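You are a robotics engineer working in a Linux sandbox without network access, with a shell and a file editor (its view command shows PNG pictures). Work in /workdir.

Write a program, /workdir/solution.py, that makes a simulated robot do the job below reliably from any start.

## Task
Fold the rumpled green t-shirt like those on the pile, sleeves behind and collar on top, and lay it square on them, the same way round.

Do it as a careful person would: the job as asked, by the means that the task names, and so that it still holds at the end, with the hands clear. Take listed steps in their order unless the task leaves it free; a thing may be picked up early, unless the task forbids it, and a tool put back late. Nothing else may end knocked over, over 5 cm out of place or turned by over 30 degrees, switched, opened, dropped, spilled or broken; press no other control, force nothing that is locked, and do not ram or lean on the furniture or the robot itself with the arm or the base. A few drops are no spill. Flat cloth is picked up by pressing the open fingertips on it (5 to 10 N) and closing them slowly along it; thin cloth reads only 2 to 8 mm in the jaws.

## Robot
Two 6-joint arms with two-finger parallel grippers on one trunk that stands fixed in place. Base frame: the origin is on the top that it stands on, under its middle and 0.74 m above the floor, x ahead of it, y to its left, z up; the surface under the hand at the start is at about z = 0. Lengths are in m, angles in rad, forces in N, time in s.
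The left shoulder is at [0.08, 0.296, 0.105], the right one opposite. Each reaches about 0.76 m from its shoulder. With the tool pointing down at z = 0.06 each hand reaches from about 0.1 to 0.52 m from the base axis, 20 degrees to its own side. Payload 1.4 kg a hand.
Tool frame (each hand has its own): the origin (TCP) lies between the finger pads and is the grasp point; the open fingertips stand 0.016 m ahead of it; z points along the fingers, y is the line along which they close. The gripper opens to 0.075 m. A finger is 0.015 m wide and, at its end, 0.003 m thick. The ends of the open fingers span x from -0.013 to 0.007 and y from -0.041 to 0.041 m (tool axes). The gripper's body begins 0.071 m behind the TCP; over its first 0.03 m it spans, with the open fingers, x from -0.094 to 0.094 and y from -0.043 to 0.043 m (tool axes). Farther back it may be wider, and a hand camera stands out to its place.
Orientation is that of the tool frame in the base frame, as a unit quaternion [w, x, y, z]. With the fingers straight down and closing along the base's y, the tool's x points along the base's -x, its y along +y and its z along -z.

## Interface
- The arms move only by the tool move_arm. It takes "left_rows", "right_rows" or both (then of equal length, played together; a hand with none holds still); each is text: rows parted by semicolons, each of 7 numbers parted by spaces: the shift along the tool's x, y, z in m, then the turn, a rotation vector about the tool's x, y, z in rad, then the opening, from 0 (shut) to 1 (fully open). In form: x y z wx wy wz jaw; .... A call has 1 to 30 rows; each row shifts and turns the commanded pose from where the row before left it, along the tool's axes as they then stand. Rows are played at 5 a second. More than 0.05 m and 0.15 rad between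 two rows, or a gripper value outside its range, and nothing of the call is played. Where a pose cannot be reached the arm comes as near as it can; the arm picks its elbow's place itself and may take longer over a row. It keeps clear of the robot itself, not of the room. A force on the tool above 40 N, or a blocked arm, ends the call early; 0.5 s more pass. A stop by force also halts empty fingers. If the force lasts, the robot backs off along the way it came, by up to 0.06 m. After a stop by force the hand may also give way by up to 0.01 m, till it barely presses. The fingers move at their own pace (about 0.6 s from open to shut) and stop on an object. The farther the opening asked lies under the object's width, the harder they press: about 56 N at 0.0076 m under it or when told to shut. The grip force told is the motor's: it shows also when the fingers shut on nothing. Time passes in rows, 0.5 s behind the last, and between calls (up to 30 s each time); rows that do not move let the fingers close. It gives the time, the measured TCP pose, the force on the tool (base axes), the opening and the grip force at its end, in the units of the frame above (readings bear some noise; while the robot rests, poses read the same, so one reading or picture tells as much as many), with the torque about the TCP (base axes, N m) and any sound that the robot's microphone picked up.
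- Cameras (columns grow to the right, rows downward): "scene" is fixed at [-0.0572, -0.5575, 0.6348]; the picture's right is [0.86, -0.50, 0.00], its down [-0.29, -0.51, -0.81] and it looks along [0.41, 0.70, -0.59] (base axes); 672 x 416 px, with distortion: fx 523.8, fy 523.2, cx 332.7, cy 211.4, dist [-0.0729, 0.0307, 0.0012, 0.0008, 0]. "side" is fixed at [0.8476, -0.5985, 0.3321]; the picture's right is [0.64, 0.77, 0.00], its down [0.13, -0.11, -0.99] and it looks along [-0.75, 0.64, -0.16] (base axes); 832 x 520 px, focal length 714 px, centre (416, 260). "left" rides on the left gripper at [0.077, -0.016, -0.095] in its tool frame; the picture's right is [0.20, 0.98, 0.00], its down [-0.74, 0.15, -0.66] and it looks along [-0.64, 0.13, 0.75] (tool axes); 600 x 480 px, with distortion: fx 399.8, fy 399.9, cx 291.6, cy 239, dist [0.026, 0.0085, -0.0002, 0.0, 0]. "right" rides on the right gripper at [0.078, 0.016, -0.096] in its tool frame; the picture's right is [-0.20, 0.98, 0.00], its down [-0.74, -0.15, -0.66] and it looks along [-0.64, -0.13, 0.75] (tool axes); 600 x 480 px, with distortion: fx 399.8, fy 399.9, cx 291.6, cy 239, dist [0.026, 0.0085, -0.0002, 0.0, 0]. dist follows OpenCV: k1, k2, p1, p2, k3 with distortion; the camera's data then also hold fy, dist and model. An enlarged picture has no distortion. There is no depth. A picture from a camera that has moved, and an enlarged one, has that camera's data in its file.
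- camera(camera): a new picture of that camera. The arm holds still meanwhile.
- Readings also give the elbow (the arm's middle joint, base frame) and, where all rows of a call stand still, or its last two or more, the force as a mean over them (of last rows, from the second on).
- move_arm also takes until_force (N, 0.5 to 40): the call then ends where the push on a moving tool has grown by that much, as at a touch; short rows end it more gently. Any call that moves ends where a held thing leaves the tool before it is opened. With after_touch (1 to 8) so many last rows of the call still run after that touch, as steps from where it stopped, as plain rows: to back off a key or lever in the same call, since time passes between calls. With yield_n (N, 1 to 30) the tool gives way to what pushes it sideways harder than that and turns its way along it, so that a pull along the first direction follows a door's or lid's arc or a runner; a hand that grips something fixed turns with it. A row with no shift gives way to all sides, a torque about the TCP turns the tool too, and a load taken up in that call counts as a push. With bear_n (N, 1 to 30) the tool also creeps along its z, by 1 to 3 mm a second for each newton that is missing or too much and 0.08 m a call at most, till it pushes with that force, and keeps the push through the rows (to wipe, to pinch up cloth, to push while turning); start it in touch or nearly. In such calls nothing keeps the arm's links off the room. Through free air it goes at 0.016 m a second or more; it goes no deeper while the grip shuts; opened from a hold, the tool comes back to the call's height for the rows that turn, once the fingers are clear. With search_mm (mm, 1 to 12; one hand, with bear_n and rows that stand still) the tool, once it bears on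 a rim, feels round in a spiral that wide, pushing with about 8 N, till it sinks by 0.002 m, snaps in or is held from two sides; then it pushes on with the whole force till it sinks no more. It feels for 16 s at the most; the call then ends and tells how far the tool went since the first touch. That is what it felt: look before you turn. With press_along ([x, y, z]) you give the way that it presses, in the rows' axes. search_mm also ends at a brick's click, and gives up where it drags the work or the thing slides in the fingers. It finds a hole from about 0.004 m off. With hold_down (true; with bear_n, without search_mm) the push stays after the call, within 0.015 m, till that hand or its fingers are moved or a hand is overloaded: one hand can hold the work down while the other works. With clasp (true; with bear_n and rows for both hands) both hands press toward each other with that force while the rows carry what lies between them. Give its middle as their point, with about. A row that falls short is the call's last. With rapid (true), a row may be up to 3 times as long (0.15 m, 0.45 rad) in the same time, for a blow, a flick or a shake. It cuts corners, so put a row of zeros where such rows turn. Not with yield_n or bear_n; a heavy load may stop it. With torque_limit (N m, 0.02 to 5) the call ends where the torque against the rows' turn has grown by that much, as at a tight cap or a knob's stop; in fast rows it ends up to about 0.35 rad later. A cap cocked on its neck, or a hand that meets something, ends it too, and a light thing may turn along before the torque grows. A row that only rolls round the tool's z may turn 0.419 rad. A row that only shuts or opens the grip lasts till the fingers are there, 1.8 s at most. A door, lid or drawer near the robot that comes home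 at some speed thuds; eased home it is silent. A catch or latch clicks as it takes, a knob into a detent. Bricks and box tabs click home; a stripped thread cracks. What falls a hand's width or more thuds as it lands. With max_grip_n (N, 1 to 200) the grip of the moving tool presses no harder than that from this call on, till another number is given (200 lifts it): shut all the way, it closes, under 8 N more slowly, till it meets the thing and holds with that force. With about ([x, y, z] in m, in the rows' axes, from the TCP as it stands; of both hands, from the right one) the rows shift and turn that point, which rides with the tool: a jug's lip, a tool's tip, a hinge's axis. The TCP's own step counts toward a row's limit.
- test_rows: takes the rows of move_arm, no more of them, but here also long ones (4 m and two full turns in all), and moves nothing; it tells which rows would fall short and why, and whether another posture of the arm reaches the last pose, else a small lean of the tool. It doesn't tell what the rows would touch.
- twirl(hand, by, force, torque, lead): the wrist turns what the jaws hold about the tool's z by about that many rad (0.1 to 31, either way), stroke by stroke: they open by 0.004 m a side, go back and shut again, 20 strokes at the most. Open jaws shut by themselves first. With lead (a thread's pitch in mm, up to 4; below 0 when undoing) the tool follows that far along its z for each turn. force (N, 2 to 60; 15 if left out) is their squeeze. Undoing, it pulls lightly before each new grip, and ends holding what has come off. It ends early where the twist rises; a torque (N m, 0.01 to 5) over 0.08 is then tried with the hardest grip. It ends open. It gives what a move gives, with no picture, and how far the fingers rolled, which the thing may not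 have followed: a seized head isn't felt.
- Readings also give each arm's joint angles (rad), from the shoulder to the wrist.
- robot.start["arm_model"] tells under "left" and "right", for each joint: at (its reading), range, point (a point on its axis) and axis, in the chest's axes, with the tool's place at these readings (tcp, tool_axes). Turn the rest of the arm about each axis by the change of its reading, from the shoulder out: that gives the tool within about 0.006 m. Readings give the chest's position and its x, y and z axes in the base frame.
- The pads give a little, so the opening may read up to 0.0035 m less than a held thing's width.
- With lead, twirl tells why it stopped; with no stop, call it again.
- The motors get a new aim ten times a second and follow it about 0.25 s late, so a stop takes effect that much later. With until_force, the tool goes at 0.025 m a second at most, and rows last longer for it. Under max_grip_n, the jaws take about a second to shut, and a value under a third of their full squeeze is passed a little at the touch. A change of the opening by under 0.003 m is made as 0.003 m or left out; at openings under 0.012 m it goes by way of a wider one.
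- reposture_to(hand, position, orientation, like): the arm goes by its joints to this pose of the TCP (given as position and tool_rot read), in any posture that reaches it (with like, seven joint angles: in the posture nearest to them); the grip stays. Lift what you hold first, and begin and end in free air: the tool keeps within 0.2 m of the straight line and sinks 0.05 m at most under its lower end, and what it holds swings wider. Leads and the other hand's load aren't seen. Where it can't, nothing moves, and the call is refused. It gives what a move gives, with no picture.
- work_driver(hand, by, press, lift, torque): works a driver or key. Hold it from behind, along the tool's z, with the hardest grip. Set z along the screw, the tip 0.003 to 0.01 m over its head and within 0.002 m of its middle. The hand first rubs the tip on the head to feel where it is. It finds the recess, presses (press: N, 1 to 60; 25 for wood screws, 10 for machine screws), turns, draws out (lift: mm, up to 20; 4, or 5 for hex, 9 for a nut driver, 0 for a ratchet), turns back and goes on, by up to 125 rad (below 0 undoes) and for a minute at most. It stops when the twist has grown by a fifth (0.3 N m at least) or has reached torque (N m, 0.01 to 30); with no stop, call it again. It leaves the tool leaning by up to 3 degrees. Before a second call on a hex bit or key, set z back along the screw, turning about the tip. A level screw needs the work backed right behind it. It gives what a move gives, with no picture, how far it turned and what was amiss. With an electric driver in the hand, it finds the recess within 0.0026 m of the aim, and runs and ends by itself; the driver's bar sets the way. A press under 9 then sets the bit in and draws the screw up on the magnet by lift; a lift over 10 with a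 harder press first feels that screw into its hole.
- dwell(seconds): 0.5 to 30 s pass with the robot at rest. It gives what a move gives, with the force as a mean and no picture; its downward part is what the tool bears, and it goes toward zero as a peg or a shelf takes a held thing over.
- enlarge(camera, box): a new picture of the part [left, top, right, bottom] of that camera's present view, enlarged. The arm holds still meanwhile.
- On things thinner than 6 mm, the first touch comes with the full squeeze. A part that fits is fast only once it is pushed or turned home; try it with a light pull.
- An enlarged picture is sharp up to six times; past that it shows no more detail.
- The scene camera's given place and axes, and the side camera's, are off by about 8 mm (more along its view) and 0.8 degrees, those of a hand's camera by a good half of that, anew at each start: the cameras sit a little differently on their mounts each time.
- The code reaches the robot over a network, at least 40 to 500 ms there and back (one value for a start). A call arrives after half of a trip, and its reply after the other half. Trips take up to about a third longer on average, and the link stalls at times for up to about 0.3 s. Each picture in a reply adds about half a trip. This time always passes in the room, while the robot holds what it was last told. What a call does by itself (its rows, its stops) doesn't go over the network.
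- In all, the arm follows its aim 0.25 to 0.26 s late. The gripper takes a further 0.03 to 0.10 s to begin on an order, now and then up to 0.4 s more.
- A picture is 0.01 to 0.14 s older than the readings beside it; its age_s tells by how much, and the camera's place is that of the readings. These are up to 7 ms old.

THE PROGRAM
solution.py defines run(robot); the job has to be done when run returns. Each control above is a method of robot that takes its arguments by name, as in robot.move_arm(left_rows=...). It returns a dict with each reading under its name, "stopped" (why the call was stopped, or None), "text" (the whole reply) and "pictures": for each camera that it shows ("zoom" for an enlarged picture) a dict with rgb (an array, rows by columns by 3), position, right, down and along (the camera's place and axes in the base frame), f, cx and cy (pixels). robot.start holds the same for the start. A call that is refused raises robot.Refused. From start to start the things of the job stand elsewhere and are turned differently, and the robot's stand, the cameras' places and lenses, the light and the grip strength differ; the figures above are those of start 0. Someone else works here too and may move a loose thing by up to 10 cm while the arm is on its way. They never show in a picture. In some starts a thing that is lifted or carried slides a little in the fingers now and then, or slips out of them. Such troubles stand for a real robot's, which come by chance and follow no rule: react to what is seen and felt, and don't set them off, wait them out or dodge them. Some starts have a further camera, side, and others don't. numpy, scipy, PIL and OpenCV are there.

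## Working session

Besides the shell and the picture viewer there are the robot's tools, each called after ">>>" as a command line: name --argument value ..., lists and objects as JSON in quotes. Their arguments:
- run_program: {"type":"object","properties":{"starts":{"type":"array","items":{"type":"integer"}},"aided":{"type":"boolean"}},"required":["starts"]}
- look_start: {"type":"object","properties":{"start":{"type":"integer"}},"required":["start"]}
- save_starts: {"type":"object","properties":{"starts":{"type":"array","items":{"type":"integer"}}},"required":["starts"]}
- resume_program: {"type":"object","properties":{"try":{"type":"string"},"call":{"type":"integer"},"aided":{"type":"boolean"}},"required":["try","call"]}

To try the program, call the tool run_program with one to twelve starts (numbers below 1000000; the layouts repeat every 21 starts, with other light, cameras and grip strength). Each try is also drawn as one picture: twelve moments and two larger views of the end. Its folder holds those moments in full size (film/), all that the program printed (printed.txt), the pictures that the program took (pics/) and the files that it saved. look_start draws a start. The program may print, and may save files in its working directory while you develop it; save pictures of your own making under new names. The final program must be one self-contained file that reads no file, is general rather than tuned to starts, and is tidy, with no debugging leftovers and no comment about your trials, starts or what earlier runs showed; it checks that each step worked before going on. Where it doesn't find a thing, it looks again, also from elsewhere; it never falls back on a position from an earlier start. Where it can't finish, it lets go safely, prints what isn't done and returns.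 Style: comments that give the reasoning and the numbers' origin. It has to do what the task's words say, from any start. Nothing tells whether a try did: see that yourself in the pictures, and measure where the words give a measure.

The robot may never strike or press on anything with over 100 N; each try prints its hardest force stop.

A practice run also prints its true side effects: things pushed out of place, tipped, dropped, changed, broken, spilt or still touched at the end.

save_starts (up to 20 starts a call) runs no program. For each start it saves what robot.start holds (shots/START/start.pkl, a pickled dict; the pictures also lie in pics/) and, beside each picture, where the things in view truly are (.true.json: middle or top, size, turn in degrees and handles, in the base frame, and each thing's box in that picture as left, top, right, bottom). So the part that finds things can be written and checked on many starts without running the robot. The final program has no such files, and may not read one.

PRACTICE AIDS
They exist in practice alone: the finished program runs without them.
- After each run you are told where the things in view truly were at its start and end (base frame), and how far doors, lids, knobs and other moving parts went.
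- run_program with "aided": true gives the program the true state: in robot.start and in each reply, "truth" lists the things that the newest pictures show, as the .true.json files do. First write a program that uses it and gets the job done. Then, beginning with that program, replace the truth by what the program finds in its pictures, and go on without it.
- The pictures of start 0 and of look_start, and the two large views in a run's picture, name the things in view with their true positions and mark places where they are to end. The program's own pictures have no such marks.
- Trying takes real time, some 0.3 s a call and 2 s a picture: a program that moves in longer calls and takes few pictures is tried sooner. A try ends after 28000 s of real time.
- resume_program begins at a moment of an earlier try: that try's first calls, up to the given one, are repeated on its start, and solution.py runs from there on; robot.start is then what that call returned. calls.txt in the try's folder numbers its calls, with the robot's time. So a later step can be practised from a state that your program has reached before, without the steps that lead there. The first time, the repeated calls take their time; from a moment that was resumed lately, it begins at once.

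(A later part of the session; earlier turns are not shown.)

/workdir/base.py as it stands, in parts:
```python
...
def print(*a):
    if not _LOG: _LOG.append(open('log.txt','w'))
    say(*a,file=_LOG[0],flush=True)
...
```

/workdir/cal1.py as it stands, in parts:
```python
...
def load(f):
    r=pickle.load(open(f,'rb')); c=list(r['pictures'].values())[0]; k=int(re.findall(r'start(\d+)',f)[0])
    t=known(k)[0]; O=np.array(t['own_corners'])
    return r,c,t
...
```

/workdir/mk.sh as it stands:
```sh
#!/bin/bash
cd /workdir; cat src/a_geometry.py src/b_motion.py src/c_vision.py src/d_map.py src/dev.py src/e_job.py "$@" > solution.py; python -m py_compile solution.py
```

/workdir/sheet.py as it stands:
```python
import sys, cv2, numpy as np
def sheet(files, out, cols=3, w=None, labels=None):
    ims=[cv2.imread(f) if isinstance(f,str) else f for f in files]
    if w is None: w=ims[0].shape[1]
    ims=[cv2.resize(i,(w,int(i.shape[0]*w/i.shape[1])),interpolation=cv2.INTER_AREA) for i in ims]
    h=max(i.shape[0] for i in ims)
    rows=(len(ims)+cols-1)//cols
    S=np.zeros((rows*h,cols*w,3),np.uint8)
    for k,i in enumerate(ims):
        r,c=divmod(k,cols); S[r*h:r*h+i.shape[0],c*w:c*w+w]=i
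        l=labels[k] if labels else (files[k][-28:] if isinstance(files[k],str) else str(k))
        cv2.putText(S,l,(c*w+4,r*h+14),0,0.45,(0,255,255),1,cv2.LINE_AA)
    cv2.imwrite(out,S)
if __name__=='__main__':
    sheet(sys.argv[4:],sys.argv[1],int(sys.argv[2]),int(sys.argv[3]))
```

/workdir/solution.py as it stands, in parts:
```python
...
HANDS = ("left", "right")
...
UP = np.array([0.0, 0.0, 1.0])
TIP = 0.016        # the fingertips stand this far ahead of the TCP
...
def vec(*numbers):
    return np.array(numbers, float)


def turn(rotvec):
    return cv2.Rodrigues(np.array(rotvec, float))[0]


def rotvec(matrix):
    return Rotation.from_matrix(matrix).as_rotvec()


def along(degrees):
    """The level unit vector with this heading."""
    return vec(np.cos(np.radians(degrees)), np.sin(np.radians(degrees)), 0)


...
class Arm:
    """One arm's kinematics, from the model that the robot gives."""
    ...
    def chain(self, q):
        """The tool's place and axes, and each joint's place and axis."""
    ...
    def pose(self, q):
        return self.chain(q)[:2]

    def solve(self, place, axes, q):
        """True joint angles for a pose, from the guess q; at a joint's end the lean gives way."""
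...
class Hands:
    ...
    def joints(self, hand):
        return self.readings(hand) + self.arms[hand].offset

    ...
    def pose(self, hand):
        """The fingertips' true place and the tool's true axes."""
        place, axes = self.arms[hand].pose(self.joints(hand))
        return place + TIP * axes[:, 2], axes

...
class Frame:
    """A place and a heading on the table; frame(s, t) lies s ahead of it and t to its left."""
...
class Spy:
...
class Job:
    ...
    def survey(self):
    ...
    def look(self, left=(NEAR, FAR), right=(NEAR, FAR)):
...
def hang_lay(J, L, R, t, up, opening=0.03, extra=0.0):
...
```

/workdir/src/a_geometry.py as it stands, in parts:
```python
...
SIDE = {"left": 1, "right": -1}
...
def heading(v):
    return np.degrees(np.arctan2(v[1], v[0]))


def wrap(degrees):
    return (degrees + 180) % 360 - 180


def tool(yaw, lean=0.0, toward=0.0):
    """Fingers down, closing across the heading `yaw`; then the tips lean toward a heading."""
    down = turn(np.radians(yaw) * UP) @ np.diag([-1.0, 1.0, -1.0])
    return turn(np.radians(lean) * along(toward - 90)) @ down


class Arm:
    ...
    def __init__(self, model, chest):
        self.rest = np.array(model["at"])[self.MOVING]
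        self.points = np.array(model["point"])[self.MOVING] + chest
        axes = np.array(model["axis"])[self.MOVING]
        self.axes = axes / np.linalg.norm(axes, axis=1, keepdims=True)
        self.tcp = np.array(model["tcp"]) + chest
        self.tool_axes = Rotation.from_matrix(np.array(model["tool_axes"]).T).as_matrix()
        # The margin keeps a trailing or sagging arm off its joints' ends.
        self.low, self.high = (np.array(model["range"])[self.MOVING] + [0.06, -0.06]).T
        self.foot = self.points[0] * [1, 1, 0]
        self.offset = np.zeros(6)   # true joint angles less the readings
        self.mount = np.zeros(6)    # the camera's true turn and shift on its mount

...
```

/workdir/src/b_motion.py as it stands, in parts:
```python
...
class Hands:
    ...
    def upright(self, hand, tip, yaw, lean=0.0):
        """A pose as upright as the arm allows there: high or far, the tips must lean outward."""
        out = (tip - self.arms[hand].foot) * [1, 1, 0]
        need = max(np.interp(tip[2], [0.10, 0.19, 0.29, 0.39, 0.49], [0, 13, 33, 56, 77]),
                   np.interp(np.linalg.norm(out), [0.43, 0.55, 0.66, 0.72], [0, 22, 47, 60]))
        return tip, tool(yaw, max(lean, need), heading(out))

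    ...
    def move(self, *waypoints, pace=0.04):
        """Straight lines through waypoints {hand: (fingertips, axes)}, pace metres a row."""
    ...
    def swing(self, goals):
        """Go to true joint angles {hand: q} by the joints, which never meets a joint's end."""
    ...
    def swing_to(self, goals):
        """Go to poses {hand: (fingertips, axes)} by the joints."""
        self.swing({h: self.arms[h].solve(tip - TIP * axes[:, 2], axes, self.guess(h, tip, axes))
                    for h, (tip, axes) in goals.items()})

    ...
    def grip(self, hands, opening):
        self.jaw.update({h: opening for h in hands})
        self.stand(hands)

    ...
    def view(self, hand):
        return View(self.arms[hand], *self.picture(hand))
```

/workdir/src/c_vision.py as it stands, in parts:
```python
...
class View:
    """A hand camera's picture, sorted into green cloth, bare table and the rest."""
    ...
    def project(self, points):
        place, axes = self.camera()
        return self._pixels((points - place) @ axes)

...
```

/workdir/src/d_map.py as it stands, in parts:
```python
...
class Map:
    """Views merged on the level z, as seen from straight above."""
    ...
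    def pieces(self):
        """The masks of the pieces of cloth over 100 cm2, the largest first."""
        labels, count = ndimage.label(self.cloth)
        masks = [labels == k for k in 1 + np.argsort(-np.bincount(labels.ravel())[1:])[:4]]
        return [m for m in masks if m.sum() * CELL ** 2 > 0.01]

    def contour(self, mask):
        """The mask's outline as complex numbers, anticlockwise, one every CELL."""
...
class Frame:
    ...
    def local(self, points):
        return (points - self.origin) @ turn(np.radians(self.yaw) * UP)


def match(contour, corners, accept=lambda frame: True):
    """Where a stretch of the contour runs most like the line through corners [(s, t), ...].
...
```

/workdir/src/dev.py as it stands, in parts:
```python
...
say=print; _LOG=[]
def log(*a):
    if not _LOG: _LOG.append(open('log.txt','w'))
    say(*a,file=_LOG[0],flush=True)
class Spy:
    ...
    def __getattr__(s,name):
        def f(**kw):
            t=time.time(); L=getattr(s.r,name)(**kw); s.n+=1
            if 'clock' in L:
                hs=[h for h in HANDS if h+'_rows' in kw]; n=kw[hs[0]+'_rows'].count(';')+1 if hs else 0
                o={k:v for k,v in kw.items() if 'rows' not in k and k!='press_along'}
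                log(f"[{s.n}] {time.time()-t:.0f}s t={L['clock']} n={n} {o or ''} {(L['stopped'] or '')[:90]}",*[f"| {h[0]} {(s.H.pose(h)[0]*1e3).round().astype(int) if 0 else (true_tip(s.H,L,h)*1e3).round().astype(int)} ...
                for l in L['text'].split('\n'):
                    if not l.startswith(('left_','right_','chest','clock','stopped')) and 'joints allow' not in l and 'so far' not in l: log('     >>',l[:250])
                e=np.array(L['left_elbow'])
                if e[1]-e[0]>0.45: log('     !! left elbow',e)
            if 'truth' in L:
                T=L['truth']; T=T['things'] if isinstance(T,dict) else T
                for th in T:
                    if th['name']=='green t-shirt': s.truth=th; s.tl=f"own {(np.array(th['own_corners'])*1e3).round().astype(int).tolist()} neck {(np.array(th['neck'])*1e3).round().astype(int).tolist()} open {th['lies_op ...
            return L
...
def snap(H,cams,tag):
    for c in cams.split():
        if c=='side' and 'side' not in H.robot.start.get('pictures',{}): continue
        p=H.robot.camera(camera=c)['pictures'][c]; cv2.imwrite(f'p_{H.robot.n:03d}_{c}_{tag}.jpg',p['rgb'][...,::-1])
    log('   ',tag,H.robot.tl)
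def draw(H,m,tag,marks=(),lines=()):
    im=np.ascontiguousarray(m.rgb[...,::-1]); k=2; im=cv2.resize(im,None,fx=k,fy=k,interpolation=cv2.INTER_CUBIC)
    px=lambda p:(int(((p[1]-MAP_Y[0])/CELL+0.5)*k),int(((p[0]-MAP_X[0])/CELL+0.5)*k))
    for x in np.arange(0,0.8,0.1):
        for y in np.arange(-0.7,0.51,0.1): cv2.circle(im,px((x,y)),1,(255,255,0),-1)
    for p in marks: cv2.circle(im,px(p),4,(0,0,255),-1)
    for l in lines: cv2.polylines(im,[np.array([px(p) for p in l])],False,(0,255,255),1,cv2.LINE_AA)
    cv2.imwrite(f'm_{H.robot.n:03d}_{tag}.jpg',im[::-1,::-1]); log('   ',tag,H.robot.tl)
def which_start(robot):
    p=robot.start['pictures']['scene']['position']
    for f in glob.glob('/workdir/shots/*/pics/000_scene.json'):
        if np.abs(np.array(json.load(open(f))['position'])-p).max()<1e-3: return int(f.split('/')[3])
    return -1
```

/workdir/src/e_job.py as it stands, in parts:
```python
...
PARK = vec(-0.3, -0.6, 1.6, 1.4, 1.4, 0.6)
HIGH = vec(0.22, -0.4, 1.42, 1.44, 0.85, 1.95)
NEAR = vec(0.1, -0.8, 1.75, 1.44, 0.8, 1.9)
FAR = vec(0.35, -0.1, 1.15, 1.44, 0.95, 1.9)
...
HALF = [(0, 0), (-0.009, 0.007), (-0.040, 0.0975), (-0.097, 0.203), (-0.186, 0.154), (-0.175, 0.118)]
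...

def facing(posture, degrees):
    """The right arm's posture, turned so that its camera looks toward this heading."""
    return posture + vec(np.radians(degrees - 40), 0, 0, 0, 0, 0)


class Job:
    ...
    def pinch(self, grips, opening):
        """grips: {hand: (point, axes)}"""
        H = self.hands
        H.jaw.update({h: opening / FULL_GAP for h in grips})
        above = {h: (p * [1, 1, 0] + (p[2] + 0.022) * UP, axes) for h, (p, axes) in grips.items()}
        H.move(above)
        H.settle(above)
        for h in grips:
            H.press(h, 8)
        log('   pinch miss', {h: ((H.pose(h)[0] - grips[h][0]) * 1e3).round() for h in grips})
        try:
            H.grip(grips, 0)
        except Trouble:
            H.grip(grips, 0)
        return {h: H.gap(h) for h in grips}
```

View /workdir/v/a.png

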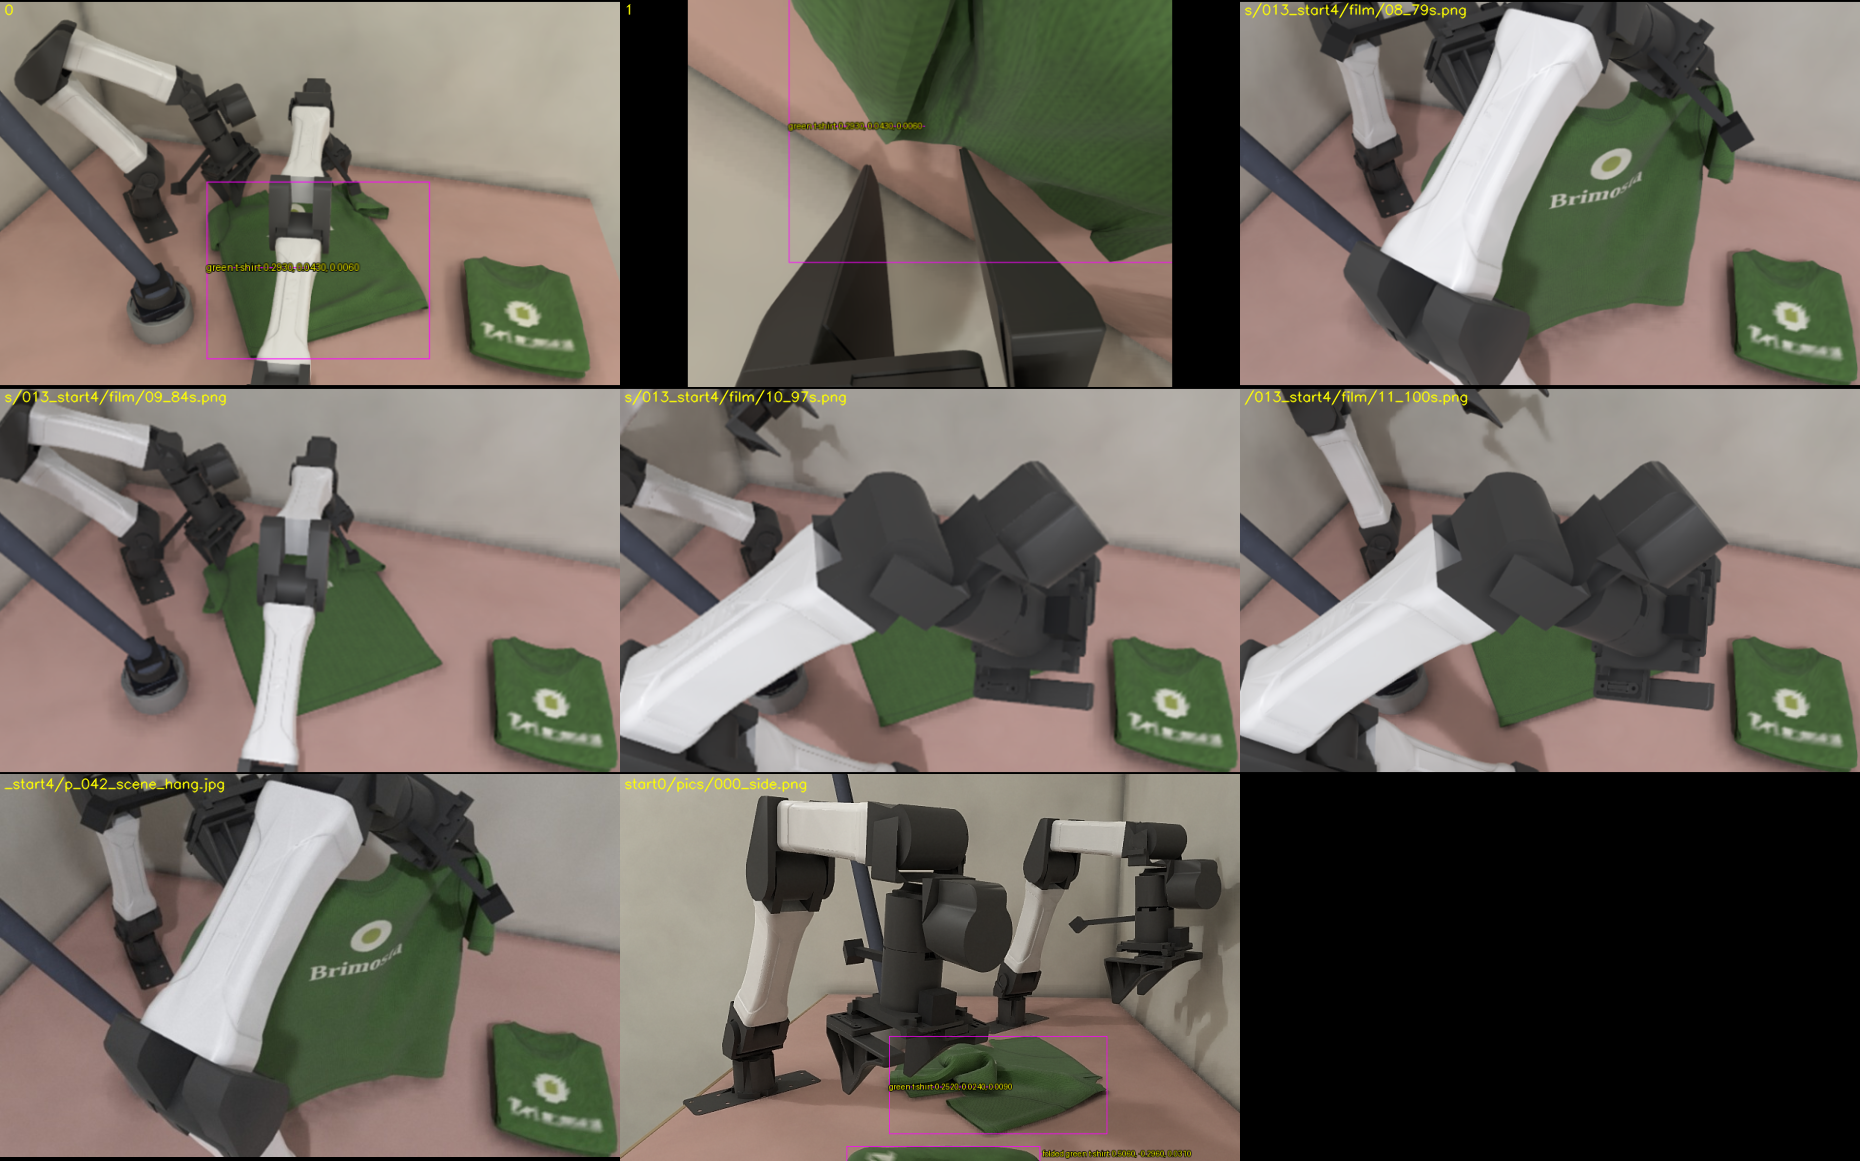

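```bash
cd /workdir && cat > mock.py <<'E'
"""kinematic stand-in for the robot: reports elbow angle, IK errors and clearances per call"""
import pickle, numpy as np, os
os.makedirs('/tmp/mock',exist_ok=True); os.chdir('/tmp/mock')
G={}; exec(open('/workdir/solution.py').read(),G); globals().update({k:v for k,v in G.items() if not k.startswith('__')})
S0=pickle.load(open('/workdir/shots/2/start.pkl','rb'))
def spheres(arm,q):
    p,R,P,A=arm.chain(q); S=[];N=[]
    def add(c,r,n): S.append([*c,r]); N.append(n)
    add(arm.foot+[0,0,.04],.045,'base'); add(P[1],.05,'base')
    for f in np.linspace(.15,.85,6): add(P[1]+(P[2]-P[1])*f,.035,'upper')
    add(P[2],.055,'elbow')
    for f in np.linspace(.15,.85,6): add(P[2]+(P[3]-P[2])*f,.033,'fore')
    add(P[3],.04,'w1'); hub=p-R[:,2]*0.171; d=P[4]-hub; d/=np.linalg.norm(d); add(hub+d*0.085,.04,'w2'); add(hub+d*0.04,.04,'w2')
    for z in(-.19,-.15,-.11): add(p+R[:,2]*z,.036,'motor')
    for x in(-.075,-.04,.04,.075):
        for y in(-.025,.025): add(p+R@[x,y,-.085],.02,'body')
    add(p+R@[.105,0,-.125],.025,'cam'); add(p+R@[0,0,-.035],.02,'finger')
    return np.array(S),N
MAST=np.array([[0,0,0.03,.055]]+[[*(vec(0,0,.08)+(vec(-.057,-.557,.66)-vec(0,0,.08))*f*0),.02] for f in np.linspace(0,1,2)]+[[-0.02*z,0,z,.025] for z in np.linspace(.1,.8,15)])
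class Mock:
    class Refused(Exception): pass
    def __init__(s,quiet=False):
        s.start=dict(S0); s.arms={h:Arm(S0['arm_model'][h],vec(0,0,.1049)) for h in HANDS}
        for a in s.arms.values(): a.low=a.low-0.05; a.high=a.high+0.05; a.low[2]=0.25
        s.q={h:np.array(S0[h+'_joint angles'])[Arm.MOVING] for h in HANDS}; s.cmd={h:s.arms[h].pose(s.q[h]) for h in HANDS}; s.jaw={h:1 for h in HANDS}; s.n=0; s.t=0; s.quiet=quiet; s.worst={}
        s.start=dict(S0,**s.read())
    def read(s):
        L=dict(stopped=None,text='',clock=round(s.t,1))
        for h in HANDS:
            p,R,P,A=s.arms[h].chain(s.q[h]); x,y,z,w=Rotation.from_matrix(R).as_quat()
            L.update({h+'_position':p,h+'_tool_rot':[w,x,y,z],h+'_joint angles':np.insert(s.q[h],2,0),h+'_finger_gap':max(s.jaw[h]*.075,.0025),h+'_wrist_force':[0,0,8],h+'_grasp_force':0,h+'_elbow':P[2]})
        return L
    def move_arm(s,**kw):
        rows={h:np.array([[float(x) for x in r.split()] for r in kw[h+'_rows'].split(';')]) for h in HANDS if h+'_rows' in kw}; s.n+=1
        W={}
        def rec(k,v,tag=''):
            if k not in W or v<W[k][0]: W[k]=(v,tag)
        for i in range(len(next(iter(rows.values())))):
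            for h in rows:
                r=rows[h][i]; assert np.linalg.norm(r[:3])<=.05*(3 if kw.get('rapid') else 1) and np.linalg.norm(r[3:6])<=.15*(3 if kw.get('rapid') else 1) and 0<=r[6]<=1,r
                p,R=s.cmd[h]; s.cmd[h]=p,R=p+R@r[:3],R@turn(r[3:6]); s.jaw[h]=r[6]
                if 'bear_n' in kw: s.cmd[h]=p,R=p-UP*(p+TIP*R[:,2])[2]+UP*.004,R
                q=s.arms[h].solve(p,R,s.q[h]); rec('jump',-np.abs(q-s.q[h]).max(),h[0]); s.q[h]=q; pp,RR=s.arms[h].pose(q)
                rec('ik',-np.linalg.norm(pp-p)-0.1*np.linalg.norm(rotvec(RR.T@R)),h[0]); rec('elbow',q[2],h[0])
            (a,na),(b,nb)=[spheres(s.arms[h],s.q[h]) for h in HANDS]
            D=np.linalg.norm(a[:,None,:3]-b[None,:,:3],axis=2)-a[:,3:]-b[:,3]; i,j=np.unravel_index(D.argmin(),D.shape); rec('arms',D.min(),na[i]+'/'+nb[j])
            c=np.r_[a,b]; n=['l'+x for x in na]+['r'+x for x in nb]; mv=np.array(['base' not in x for x in n])
            for k,d in dict(w45=0.57-c[:,:2]@along(45)[:2]-c[:,3],s45=0.40-c[:,:2]@along(135)[:2]-c[:,3],w0=0.62-c[:,0]-c[:,3],s0=0.47-c[:,1]-c[:,3],table=np.where(mv,c[:,2]-c[:,3],1),mast=(np.linalg.norm(c[:,None,:3]-MAST[None,:,:3],axis=2)-c[:,3:]-MAST[:,3]).min(1)).items(): rec(k,d.min(),n[d.argmin()])
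            for hh,(x,nx) in zip('lr',((a,na),(b,nb))):
                lo=np.array([m in('base','upper') for m in nx]); hi=np.array([m in('motor','body','cam','finger') for m in nx])
                rec('self',(np.linalg.norm(x[lo][:,None,:3]-x[hi][None,:,:3],axis=2)-x[lo][:,3:]-x[hi][:,3]).min(),hh)
            s.t+=.2
        s.t+=.7; lim=dict(jump=-.4,ik=-.003,elbow=.6,arms=.03,w45=.025,s45=.025,w0=.025,s0=.025,table=.01,mast=.025,self=.02)
        bad=[f'{k} {v:.3f} {t}' for k,(v,t) in W.items() if v<lim[k]]
        for k,v in W.items(): s.worst[k]=min(s.worst.get(k,(9,'')),v)
        if bad and not s.quiet: print(s.n,{h[0]:(s.cmd[h][0]*1e3).round().astype(int).tolist() for h in rows},bad)
        return s.read()
    def camera(s,camera): return {'pictures':{camera:S0['pictures'][camera if camera!='side' else 'scene']}}
    def dwell(s,seconds): return s.read()
def fresh(quiet=False):
    r=Spy(Mock(quiet)); J=Job(r); r.H=J.hands; return J
G['snap']=lambda *a:None
E
python - <<'E'
exec(open('/workdir/mock.py').read())
J=fresh(); H=J.hands
for h in HANDS: H.arms[h].in_picture=np.zeros((480,600),bool)
G['calibrate']=lambda v:np.zeros(1)
J.survey(); print('--')
hang_lay(J,Frame((0.385,0.147),38),Frame((0.435,0.076),15),0.11,1); print(H.joints('right'),H.joints('left'))
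J.look()
E
```

```text
1 {'l': [243, 302, 309], 'r': [243, -301, 309]} ['w45 -0.015 lw2']
--
26 {'l': [171, -138, 408], 'r': [373, -193, 408]} ['mast 0.019 lcam']
27 {'l': [236, 225, 30], 'r': [445, 178, 28]} ['elbow 0.299 r', 'mast 0.020 lcam', 'self 0.011 l']
28 {'l': [236, 225, 30], 'r': [445, 178, 28]} ['elbow 0.361 r', 'self 0.011 l']
29 {'l': [236, 225, 120], 'r': [445, 178, 118]} ['elbow 0.281 r', 'self 0.009 l']
[ 0.95085125  1.11271713  0.28112596  1.06441232  1.6099538  -0.72221701] [ 0.24079888 -0.50427905  2.22819969  1.07285709  1.51499663  0.51203568]
30 {'l': [243, 302, 309], 'r': [162, -143, 370]} ['elbow 0.284 r']
```

```bash
cd /workdir && python - <<'E'
exec(open('src/a_geometry.py').read()); exec(open('src/d_map.py').read())
c=np.load('runs/013_start4/flat.npy')
for W in (0.31,0.32,0.33,0.34):
    F,e=match(c,[(0.18,W/2),(0,W/2),(0,-W/2),(0.18,-W/2)]); print(W,F.origin,F.yaw,e)
F,e=match(c,[(0.18,.163),(0,.163),(0,-.163),(0.18,-.163)])
P=F.local(np.c_[c.real,c.imag,0*c.real])[:,:2]
ap=cv2.approxPolyDP((P*1e3).astype(np.float32)[:,None],1.5,True)[:,0]; print(ap.round().astype(int).tolist())
im=cv2.imread('runs/013_start4/m_057_flat.jpg'); cv2.imwrite('v/a.png',cv2.resize(im[230:720,200:760],None,fx=1.6,fy=1.6))
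E
```

```text
Traceback (most recent call last):
  File "<stdin>", line 1, in <module>
  File "<string>", line 6, in <module>
  File "<string>", line 9, in Map
NameError: name 'CLOTH_Z' is not defined
```

View /workdir/v/a.png

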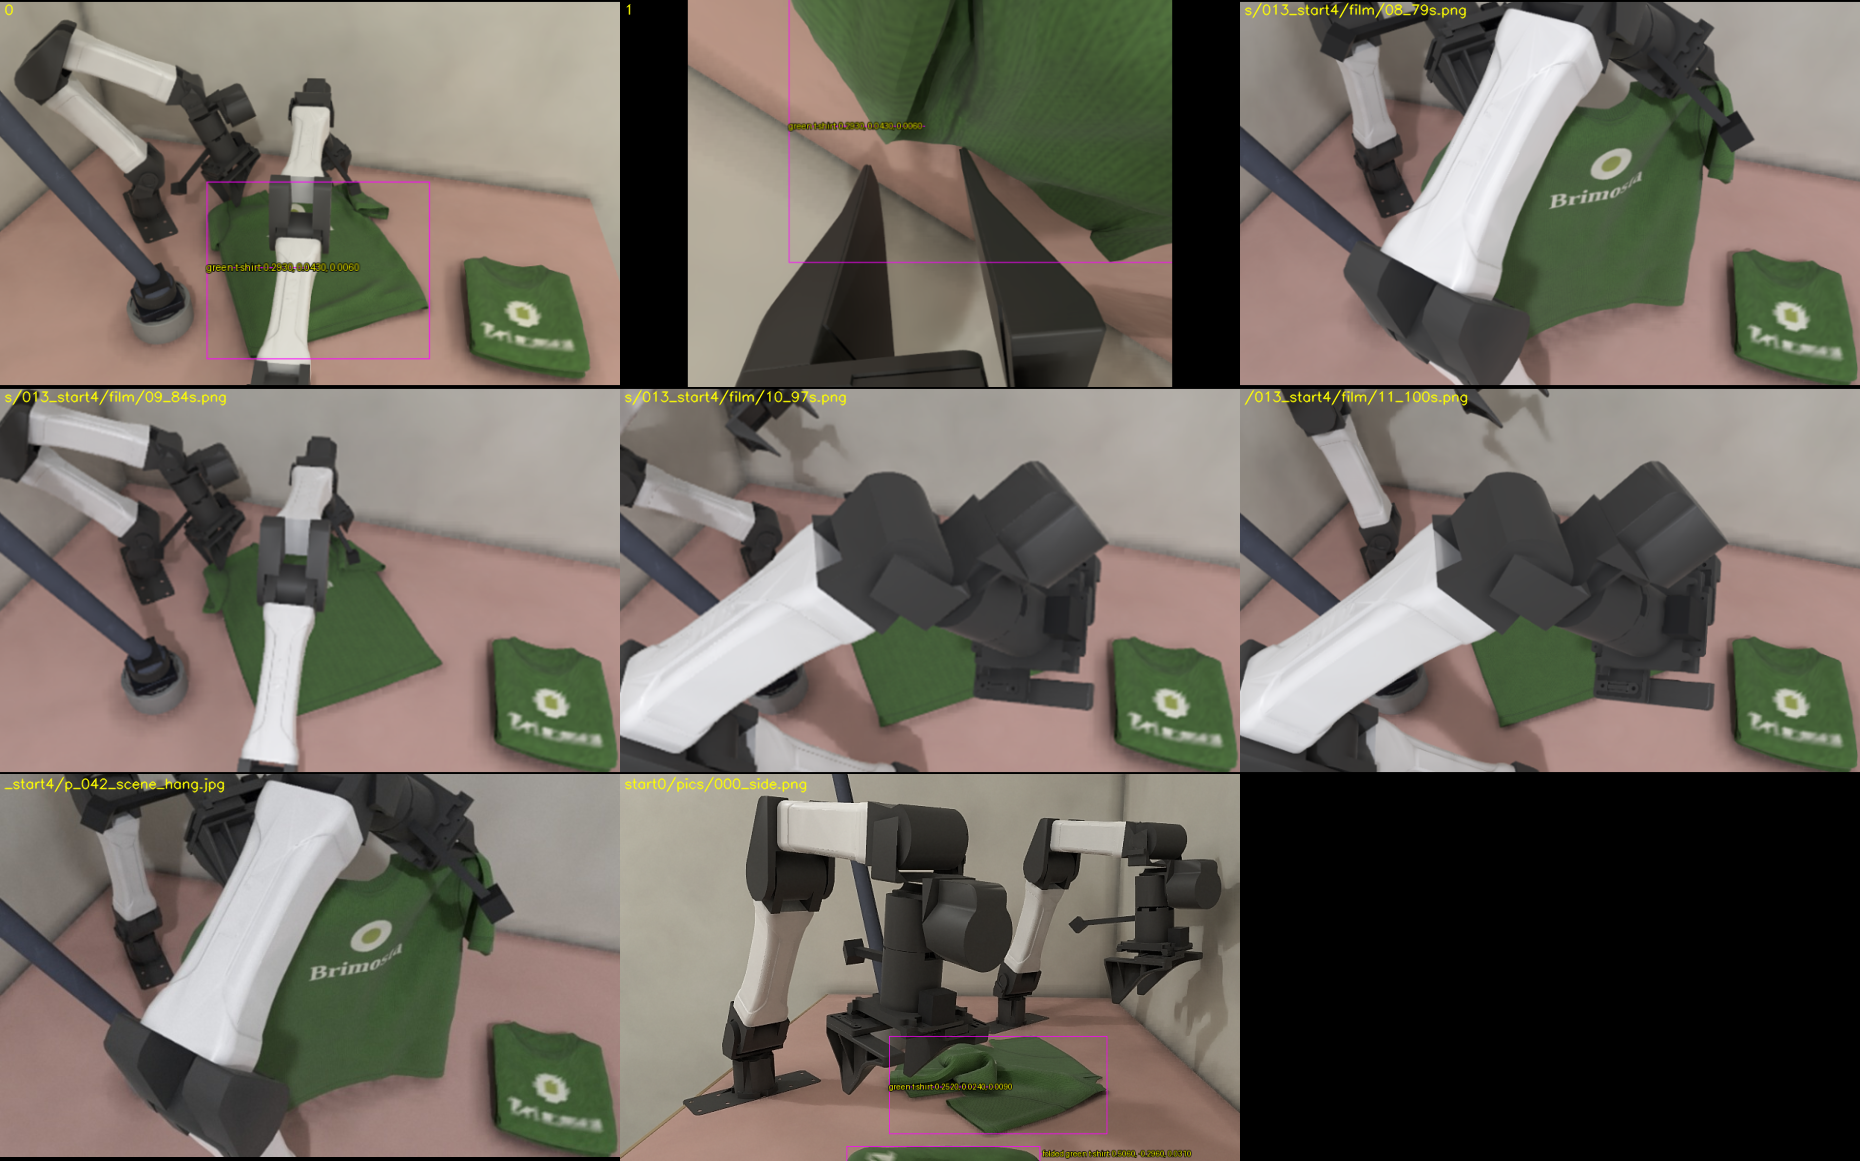

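```bash
cd /workdir && cat > lib.py <<'E'
for _f in ('a_geometry','b_motion','c_vision','d_map'): exec(open(f'/workdir/src/{_f}.py').read())
import glob,pickle,sys,re
from sheet import sheet
E
python - <<'E'
from lib import *
c=np.load('runs/013_start4/flat.npy')
for W in (0.31,0.32,0.33,0.34):
    F,e=match(c,[(0.18,W/2),(0,W/2),(0,-W/2),(0.18,-W/2)]); print(W,F.origin,F.yaw,e)
F,e=match(c,[(0.18,.163),(0,.163),(0,-.163),(0.18,-.163)])
P=F.local(np.c_[c.real,c.imag,0*c.real])[:,:2]
ap=cv2.approxPolyDP((P*1e3).astype(np.float32)[:,None],1.5,True)[:,0]; print(ap.round().astype(int).tolist())
im=cv2.imread('runs/013_start4/m_057_flat.jpg'); cv2.imwrite('v/a.png',cv2.resize(im[230:720,200:760],None,fx=1.3,fy=1.3))
E
```

```text
0.31 [ 0.30188146 -0.17648911  0.        ] 82.66028591065268 0.004777218887516167
0.32 [ 0.30153423 -0.17377437  0.        ] 82.36149310113181 0.0013787860443736084
0.33 [ 0.30261244 -0.17125056  0.        ] 82.64403312120668 0.003636248685375806
0.34 [ 0.30366608 -0.16872364  0.        ] 82.92810465484907 0.00763176232376048
[[1, 158], [-1, 153], [-3, -49], [0, -158], [3, -161], [50, -159], [86, -160], [124, -165], [234, -164], [244, -169], [248, -174], [249, -186], [251, -189], [257, -190], [311, -177], [320, -172], [373, -156], [385, -143], [400, -132], [432, -57], [420, -29], [418, -15], [420, 18], [432, 48], [395, 125], [382, 161], [377, 167], [364, 170], [320, 171], [277, 192], [267, 181], [264, 161], [259, 159], [99, 162], [33, 161], [12, 163], [6, 162]]
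```

```bash
cd /workdir && python - <<'E'
from lib import *
from scipy.optimize import least_squares
S0=pickle.load(open('shots/2/start.pkl','rb'))
for h in HANDS:
    arm=Arm(S0['arm_model'][h],vec(0,0,.1049)); arm.in_picture=np.zeros((480,600),bool); arm.low[2]=0.65
    v=View(arm,np.array(S0[h+'_joint angles'])[Arm.MOVING],S0['pictures'][h])
    def cam(q):
        v.readings=q; return v.camera()
    for n,q in dict(NEAR=[0.1,-0.8,1.75,1.44,0.8,1.9],HIGH=[0.22,-0.4,1.42,1.44,0.85,1.95],FAR=[0.35,-0.1,1.15,1.44,0.95,1.9]).items():
        p,A=cam(np.array(q)); print(h,n,p.round(3),'nadir px',v.project(p*[1,1,0]).round(),'up',(-A[:,1]).round(2))
    if h=='right':
      for T in [(0.506,-0.296),(0.541,-0.331),(0.298,-0.417),(0.248,-0.467),(0.198,-0.517),(0.37,0.04),(0.62,-0.33)]:
        T=vec(*T,0.04); q0=vec(0.22,-0.4,1.42,1.44,0.85,1.95); q0[0]+=np.radians(heading(T-arm.foot)-40)
        def res(q):
            p,A=cam(q); return np.r_[p-T-0.38*UP,(v.project(T)-[290,140])/1000,0.01*(q-q0)]
        r=least_squares(res,q0,bounds=(arm.low,arm.high)); print(T,r.x.round(2),r.fun[:5].round(3),arm.chain(r.x)[2][2].round(2))
E
```

```text
left NEAR [0.114 0.167 0.483] nadir px [438. 349.] up [ 0.2  -0.95  0.25]
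left HIGH [0.205 0.138 0.522] nadir px [395. 325.] up [ 0.16 -0.97  0.2 ]
left FAR [0.26  0.089 0.522] nadir px [413. 285.] up [ 0.06 -0.99  0.11]
right NEAR [ 0.114 -0.165  0.483] nadir px [146. 350.] up [0.2  0.95 0.25]
right HIGH [ 0.204 -0.136  0.522] nadir px [189. 325.] up [0.17 0.97 0.2 ]
right FAR [ 0.26  -0.087  0.522] nadir px [171. 285.] up [0.06 0.99 0.11]
[ 0.506 -0.296  0.04 ] [-0.29  0.28  1.04  1.48  1.16  2.  ] [-0.016 -0.001 -0.014 -0.006  0.008] [ 0.15 -0.33  0.36]
[ 0.541 -0.331  0.04 ] [-0.34  0.42  0.89  1.48  1.15  2.  ] [-0.022  0.    -0.018 -0.007  0.01 ] [ 0.18 -0.34  0.35]
[ 0.298 -0.417  0.04 ] [-0.96 -0.45  1.76  1.48  1.15  2.  ] [-0.009  0.007 -0.024 -0.012  0.017] [ 0.01 -0.22  0.34]
[ 0.248 -0.467  0.04 ] [-1.25 -0.52  1.82  1.48  1.15  2.  ] [-0.006  0.01  -0.029 -0.015  0.021] [ 0.03 -0.2   0.33]
[ 0.198 -0.517  0.04 ] [-1.52 -0.49  1.79  1.48  1.15  2.  ] [-0.003  0.011 -0.027 -0.014  0.019] [ 0.05 -0.2   0.34]
[0.37 0.04 0.04] [0.54 0.34 0.98 1.48 1.16 2.  ] [-0.011 -0.014 -0.015 -0.007  0.009] [ 0.15 -0.24  0.35]
[ 0.62 -0.33  0.04] [-0.31  0.64  0.65  1.41  1.13  2.  ] [-0.05   0.001 -0.033 -0.008  0.01 ] [ 0.23 -0.35  0.32]
```

```bash
cd /workdir && python - <<'E'
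import re
s=open('src/a_geometry.py').read()
s=s.replace("""        self.foot =""","""        # The elbow is straight at 0.24 rad; near there the arm stalls and misreads forces.
        self.low[2] = 0.62
        self.foot =""")
open('src/a_geometry.py','w').write(s)
s=open('src/dev.py').read()
s=s.replace('''s.tl=f"own''','''s.tl=f"c {(np.array(th['corners'])*1e3).round().astype(int).tolist()} own''')
open('src/dev.py','w').write(s)
s=open('src/e_job.py').read()
s=s.replace('''def facing(posture, degrees):
    """The right arm's posture, turned so that its camera looks toward this heading."""
    return posture + vec(np.radians(degrees - 40), 0, 0, 0, 0, 0)
''','''def overhead(arm, point):
    """The posture that holds the camera 0.4 m above a point, with a free view straight down."""
    out = (point - arm.foot)[:2]
    aside = np.arcsin(min(0.128 / np.linalg.norm(out), 0.8))
    shoulder = np.arcsin(np.clip((np.linalg.norm(out) * np.cos(aside) - 0.34) / 0.264, -0.7, 0.6))
    return vec(np.radians(heading(out)) * arm.axes[0, 2] - aside, shoulder, 1.31 - shoulder, 1.45, 1.15, 1.95)


def rectangle(points):
    """The least rectangle round the points: its frame, with the length ahead, and its size."""
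    centre, size, angle = cv2.minAreaRect(points[:, :2].astype(np.float32))
    return Frame(centre, angle + 90 * (size[1] > size[0])), max(size), min(size)
''')
s=s.replace("(p[2] + 0.022)","(p[2] + 0.016)")
s+='''
    def find_pile(self, guess):
        H = self.hands
        for _ in range(2):
            H.swing({"right": overhead(H.arms["right"], guess), "left": PARK})
            m = Map([H.view("right")], 0.038)
            piece = min(m.pieces(), key=lambda p: np.linalg.norm(m.points[p].mean(0) - guess))
            frame, length, width = rectangle(m.points[piece])
            off = np.linalg.norm((frame.origin - guess)[:2])
            guess = frame.origin
            if off < 0.025:
                break
        inner = ndimage.binary_erosion(piece, iterations=4)
        light = m.rgb[..., 0].astype(float)
        printed = inner & (light > 1.8 * np.median(light[inner]))
        if frame.local(m.points[printed])[:, 0].mean() > 0:
            frame.yaw += 180
        frame.yaw = wrap(frame.yaw)
        log('pile', frame.origin, frame.yaw, length, width, off)
        draw(H, m, 'pile', [frame(0.1)], [[frame(a * length / 2, b * width / 2) for a, b in ((1, 1), (1, -1), (-1, -1), (-1, 1), (1, 1))]])
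        return frame, length, width
'''
open('src/e_job.py','w').write(s)
E
cat > src/x14.py <<'E'

def shoulders(m):
    shirt = m.pieces()[0]; c = m.contour(shirt); mid = m.points[shirt].mean(0)
    L, el = match(c, HALF)
    R, er = match(c, [(s, -t) for s, t in HALF[::-1]])
    log('shoulders', L.origin, L.yaw, el, R.origin, R.yaw, er)
    return L, R
def half_point(F, side, t):
    u = t - 0.050
    s = np.interp(u, [p[1] for p in HALF[:4]], [p[0] for p in HALF[:4]])
    return F(s - 0.014, side * (u - 0.006))
def hang_lay(J, L, R, t=0.14, opening=0.03, extra=0.0, psi=76):
    H = J.hands
    G = {'left': half_point(L, 1, t), 'right': half_point(R, -1, t)}
    a = heading(G['left'] - G['right']) - 90
    grips = {h: (G[h], tool(a - SIDE[h] * 45, 15, a - SIDE[h] * 45)) for h in HANDS}
    H.swing_to({h: (p + 0.09 * UP, ax) for h, (p, ax) in grips.items()})
    g = J.pinch(grips, opening)
    hw = t - 0.008 + extra
    def W(x, y, z, a, rel=45):
        return {h: H.upright(h, vec(x, y, z) + SIDE[h] * hw * along(a + 90), np.clip(a - SIDE[h] * rel, -90, 120), 15) for h in HANDS}
    m = ((G['left'] + G['right']) / 2 + vec(0.33, 0, 0)) / 2
    H.move({h: (G[h] + 0.08 * UP, grips[h][1]) for h in HANDS}, W(m[0], m[1], 0.28, a / 2), W(0.36, -0.03, 0.46, 20), pace=0.045)
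    st = vec(0.285, -0.17, 0); d = along(psi)
    H.move(W(0.32, -0.13, 0.45, 55), W(*st[:2], 0.44, psi), W(*st[:2], 0.40, psi), pace=0.03)
    H.move(*[W(*(st + d * 0.38 * f)[:2], 0.40 - 0.385 * f, psi) for f in (0.25, 0.5, 0.75, 1)], pace=0.035)
    H.grip(HANDS, 0.5)
    H.move({h: H.upright(h, H.pose(h)[0] + 0.09 * UP - (h == 'right') * 0.03 * along(50), psi - SIDE[h] * 45, 15) for h in HANDS})
    return g
def flat_frame(m):
    c = m.contour(m.pieces()[0])
    F, e = match(c, [(0.16, .16), (0, .16), (0, -.16), (0.16, -.16)], lambda f: abs(wrap(f.yaw - 76)) < 40)
    P = F.local(np.c_[c.real, c.imag, 0 * c.real])
    top = P[np.abs(P[:, 1] - 0.094) < 0.004, 0].max()
    log('flat', F.origin, F.yaw, e, top)
    return F, top
def zdrape(J, F, top, zrev=0.2, pull=0.0, w=0.03, xf=0.465, y0=0.04, lean=40, stretch=0.004):
    H = J.hands
    G = {'left': F(top - 0.016, 0.094), 'right': F(0.016, 0.094)}
    span = np.linalg.norm(G['left'] - G['right']) + stretch
    yaw = {'left': -180, 'right': 0}
    grips = {h: (G[h], tool(F.yaw + yaw[h])) for h in HANDS}
    H.swing_to({h: (p + 0.10 * UP, ax) for h, (p, ax) in grips.items()})
    g = J.pinch(grips, w)
    def W(x, z, pit):
        return {h: (vec(x, y0 + SIDE[h] * span / 2, z), tool(90 + yaw[h], pit, 0)) for h in HANDS}
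    tp = 0.345; x0 = xf - (tp - zrev)
    H.move({h: (G[h] + 0.05 * UP, grips[h][1]) for h in HANDS}, W(0.31, 0.2, 20), W(x0 + 0.01, 0.38, 55), W(x0, 0.37, 55), pace=0.04)
    H.move(W(x0, tp, 48), W(xf, zrev, 25), pace=0.02)
    snap(H, 'scene', 'rev')
    xe = xf - (0.188 - w / 2) - pull
    H.move(W((xf + xe) / 2, zrev * 0.6, 25), W(xe, 0.012, lean), pace=0.02)
    H.grip(HANDS, 0.25)
    back = {h: (H.pose(h)[0] - 0.035 * H.pose(h)[1][:, 2], H.pose(h)[1]) for h in HANDS}
    H.move(back, {h: (p + vec(0.03, 0, 0.09), tool(90 + yaw[h], 15, 0)) for h, (p, _) in back.items()}, pace=0.025)
    return g
def strip_frame(m):
    c = m.contour(m.pieces()[0]); P = np.c_[c.real, c.imag, 0 * c.real]
    F, L, W = rectangle(P)
    if np.sin(np.radians(F.yaw)) < 0: F.yaw += 180
    F.yaw = wrap(F.yaw); Q = F.local(P)
    prof = [(Q[np.abs(Q[:, 0] - s) < 0.005, 1].min(), Q[np.abs(Q[:, 0] - s) < 0.005, 1].max()) for s in np.linspace(-0.17, 0.17, 7)]
    say('strip', round(L, 3), round(W, 3), round(F.yaw), [round((b - a) * 1e3) for a, b in prof])
    return Frame(F(L / 2, np.mean(prof[3])), F.yaw)
def to_pile(J, S, pile, redo, w=0.04, L=0.225):
    H = J.hands; h = 'right'; G = S(-L); R = tool(S.yaw - 90)
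    H.swing({'left': PARK}); H.swing_to({h: (G + 0.1 * UP, R)})
    g = J.pinch({h: (G, R)}, w)
    Lh = L - w / 2
    def T(u, z): return {h: H.upright(h, S(-L + u, 0, z), S.yaw - 90)}
    H.move(T(0, Lh + 0.03), pace=0.025)
    if redo:
        H.move(T(-0.12, Lh + 0.03), T(-0.12, Lh), T(-0.12 + Lh, 0.03), pace=0.025)
        snap(H, 'scene', 'down')
        H.move(T(-0.12, Lh + 0.02), pace=0.025)
    snap(H, 'scene', 'half')
    a = pile.yaw
    def W(u, z, pit): return {h: (pile(u, 0, 0.042 + z), tool(a - 90, pit, a))}
    H.move(T(-0.1, Lh + 0.08), W(0.1, Lh + 0.04, 35), W(0.1, Lh, 30), pace=0.025)
    snap(H, 'scene', 'over')
    H.move(W(0.0, Lh * 0.55, 25), W(-0.114 + w / 2 - 0.005, 0.018, 30), pace=0.02)
    H.grip([h], 0.3)
    p, ax = H.pose(h)
    H.move({h: (p - 0.04 * ax[:, 2], ax)}, {h: H.upright(h, p + 0.14 * UP, a - 90)}, pace=0.025)
    return g
def final(J, pile):
    H = J.hands; H.jaw['right'] = 1.0
    H.swing({'right': overhead(H.arms['right'], pile.origin)}); v = H.view('right')
    draw(H, Map([v], 0.055), 'end', [], [[pile(a * .1145, b * .0945) for a, b in ((1, 1), (1, -1), (-1, -1), (-1, 1), (1, 1))]])
    H.swing({'right': PARK + vec(1.0, 0, 0, 0, 0, 0)}); snap(H, 'scene side', 'end')
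def run(robot):
    robot = Spy(robot); J = Job(robot); H = robot.H = J.hands; k = which_start(robot)
    views = J.survey(); m = Map(views)
    L, R = shoulders(m)
    pc = m.pieces()[1]; pile, _, _ = J.find_pile(m.points[pc].mean(0))
    H.swing({'right': PARK})
    g = hang_lay(J, L, R, extra=[0, 0.006][k // 2 % 2])
    m = Map(J.look()); F, top = flat_frame(m); draw(H, m, 'flat', [F(top - 0.016, 0.094), F(0.016, 0.094)])
    say(g, robot.tl[-22:])
    zrev, pull = [(0.19, 0.0), (0.21, 0.015), (0.19, 0.02)][k % 3]
    g = zdrape(J, F, top, zrev, pull)
    m = Map(J.look()); S = strip_frame(m); draw(H, m, 'strip', [S(-0.225)])
    say(zrev, pull, g, robot.tl[-22:])
    pickle.dump(dict(arms=H.arms, aimed=H.aimed, S=S, pile=pile, n=robot.n), open('state.pkl', 'wb')) if 0 else None
    g = to_pile(J, S, pile, k % 2)
    final(J, pile); say('redo', k % 2, g, robot.tl[-22:])
E
./mk.sh src/x14.py; python - <<'E'
exec(open('/workdir/mock.py').read())
for L,R,P in ((Frame((0.385,0.147),38),Frame((0.435,0.076),15),Frame((0.541,-0.331),46)),(Frame((0.475,-0.094),-17),Frame((0.449,-0.17),-40),Frame((0.198,-0.517),1)),(Frame((0.477,0.083),7),Frame((0.483,-0.004),-16),Frame((0.298,-0.417),1))):
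    J=fresh(); H=J.hands; H.swing({h:PARK for h in HANDS}); H.view=lambda h:None
    H.swing({'right':overhead(H.arms['right'],P.origin)}); H.swing({'right':PARK})
    print('hang'); hang_lay(J,L,R); print('look'); J.look(); print('z'); zdrape(J,Frame((0.285,-0.17),76),0.412); print('look'); J.look(); print('pile'); to_pile(J,Frame((0.37,0.26),90),P,1)
    H.swing({'right': overhead(H.arms['right'], P.origin)}); H.swing({'right': PARK + vec(1.0, 0, 0, 0, 0, 0)})
    print(H.robot.r.t)
E
```

```text
1 {'l': [243, 302, 309], 'r': [243, -301, 309]} ['w45 -0.015 lw2']
hang
12 {'l': [154, -125, 408], 'r': [400, -206, 408]} ['mast 0.006 lcam']
13 {'l': [245, 232, 30], 'r': [497, 159, 27]} ['mast 0.020 lcam']
look
z
28 {'l': [458, 232, 215], 'r': [458, -152, 214]} ['w45 0.018 lbody']
31 {'l': [295, 232, 144], 'r': [295, -152, 144]} ['s0 0.015 lelbow']
look
pile
45 {'r': [573, -245, 298]} ['ik -0.004 r', 'elbow 0.250 r', 'w0 0.016 rw2']
46 {'r': [604, -265, 260]} ['elbow 0.250 r', 'w0 -0.001 rbody']
47 {'r': [467, -408, 74]} ['w0 0.003 rbody']
128.30000000000103
1 {'l': [243, 302, 309], 'r': [243, -301, 309]} ['w45 -0.015 lw2']
hang
12 {'l': [154, -125, 408], 'r': [400, -206, 408]} ['mast 0.006 lcam']
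13 {'l': [245, 232, 30], 'r': [497, 159, 27]} ['mast 0.020 lcam']
look
z
28 {'l': [458, 232, 215], 'r': [458, -152, 214]} ['w45 0.018 lbody']
31 {'l': [295, 232, 144], 'r': [295, -152, 144]} ['s0 0.015 lelbow']
look
pile
129.80000000000095
1 {'l': [243, 302, 309], 'r': [243, -301, 309]} ['w45 -0.015 lw2']
hang
12 {'l': [154, -125, 408], 'r': [400, -206, 408]} ['mast 0.006 lcam']
13 {'l': [245, 232, 30], 'r': [497, 159, 27]} ['mast 0.020 lcam']
look
z
28 {'l': [458, 232, 214], 'r': [458, -152, 214]} ['w45 0.018 lbody']
31 {'l': [295, 232, 144], 'r': [295, -152, 144]} ['s0 0.015 lelbow']
look
pile
46 {'r': [191, -419, 74]} ['self 0.002 r']
47 {'r': [191, -419, 74]} ['self 0.002 r']
48 {'r': [196, -416, 216]} ['self 0.004 r']
125.20000000000098
```

```bash
cd /workdir && sed -i "s/np.clip(a - SIDE\[h\] \* rel, -90, 120), 15)/np.clip(a - SIDE[h] * rel, -90, 120 if h == 'right' else 15), 15)/; s/H.move(W(0.0, Lh \* 0.55, 25), W(-0.114 + w \/ 2 - 0.005, 0.018, 30), pace=0.02)/H.move(W(0.0, Lh * 0.55, 20), W(-0.114 + w \/ 2 - 0.005, 0.018, 15), pace=0.02)/" src/x14.py && ./mk.sh src/x14.py && python - <<'E'
exec(open('/workdir/mock.py').read())
J=fresh(); H=J.hands; H.swing({h:PARK for h in HANDS})
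op=H.play
def play(paths):
    for q in paths.get('right',[])[-12::3]: print('   ',q.round(2))
    op(paths); print('  got',H.joints('right').round(2))
H.play=play
to_pile(J,Frame((0.37,0.26),90),Frame((0.541,-0.331),46),0)
E
```

```text
1 {'l': [243, 302, 309], 'r': [243, -301, 309]} ['w45 -0.015 lw2']
  got [-0.3 -0.6  1.6  1.4  1.4  0.6]
    [-0.07 -0.3   1.41  1.42  1.44  0.64]
    [0.15 0.   1.22 1.43 1.47 0.67]
    [0.38 0.31 1.03 1.45 1.5  0.71]
    [0.6  0.61 0.84 1.47 1.54 0.74]
  got [0.75 0.81 0.72 1.48 1.56 0.77]
    [0.76 0.84 0.77 1.44 1.56 0.76]
  got [0.76 0.96 0.8  1.39 1.57 0.76]
    [0.76 0.89 0.86 1.35 1.57 0.76]
    [0.75 0.76 0.81 1.41 1.56 0.75]
    [0.75 0.67 0.7  1.48 1.55 0.75]
    [0.74 0.56 0.62 1.48 1.54 0.78]
  got [0.74 0.57 0.62 1.48 1.54 0.78]
    [0.27 0.41 0.68 1.48 1.34 0.58]
    [0.02 0.54 0.62 1.48 1.06 0.98]
    [-0.17  0.7   0.62  1.48  0.64  1.57]
    [-0.15  0.65  0.62  1.01  1.06  1.01]
9 {'r': [567, -242, 297]} ['ik -0.004 r', 'elbow 0.250 r', 'w0 0.016 rw2']
10 {'r': [604, -265, 260]} ['ik -0.004 r', 'elbow 0.250 r', 'w0 -0.001 rbody']
  got [-0.12  0.69  0.62  1.07  1.14  0.95]
    [-0.18  0.72  0.62  1.27  1.17  0.78]
    [-0.22  0.76  0.62  1.39  1.23  0.66]
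    [-0.24  0.82  0.62  1.48  1.33  0.42]
    [-0.34  0.72  0.97  1.33  1.31  0.45]
11 {'r': [469, -405, 75]} ['w0 0.003 rbody']
  got [-0.39  0.67  1.15  1.22  1.33  0.39]
    [-0.4   0.66  1.08  1.3   1.33  0.38]
    [-0.37  0.63  0.87  1.47  1.41  0.42]
    [-0.3   0.52  0.79  1.48  1.55  0.48]
  got [-0.3   0.52  0.79  1.48  1.55  0.48]
```

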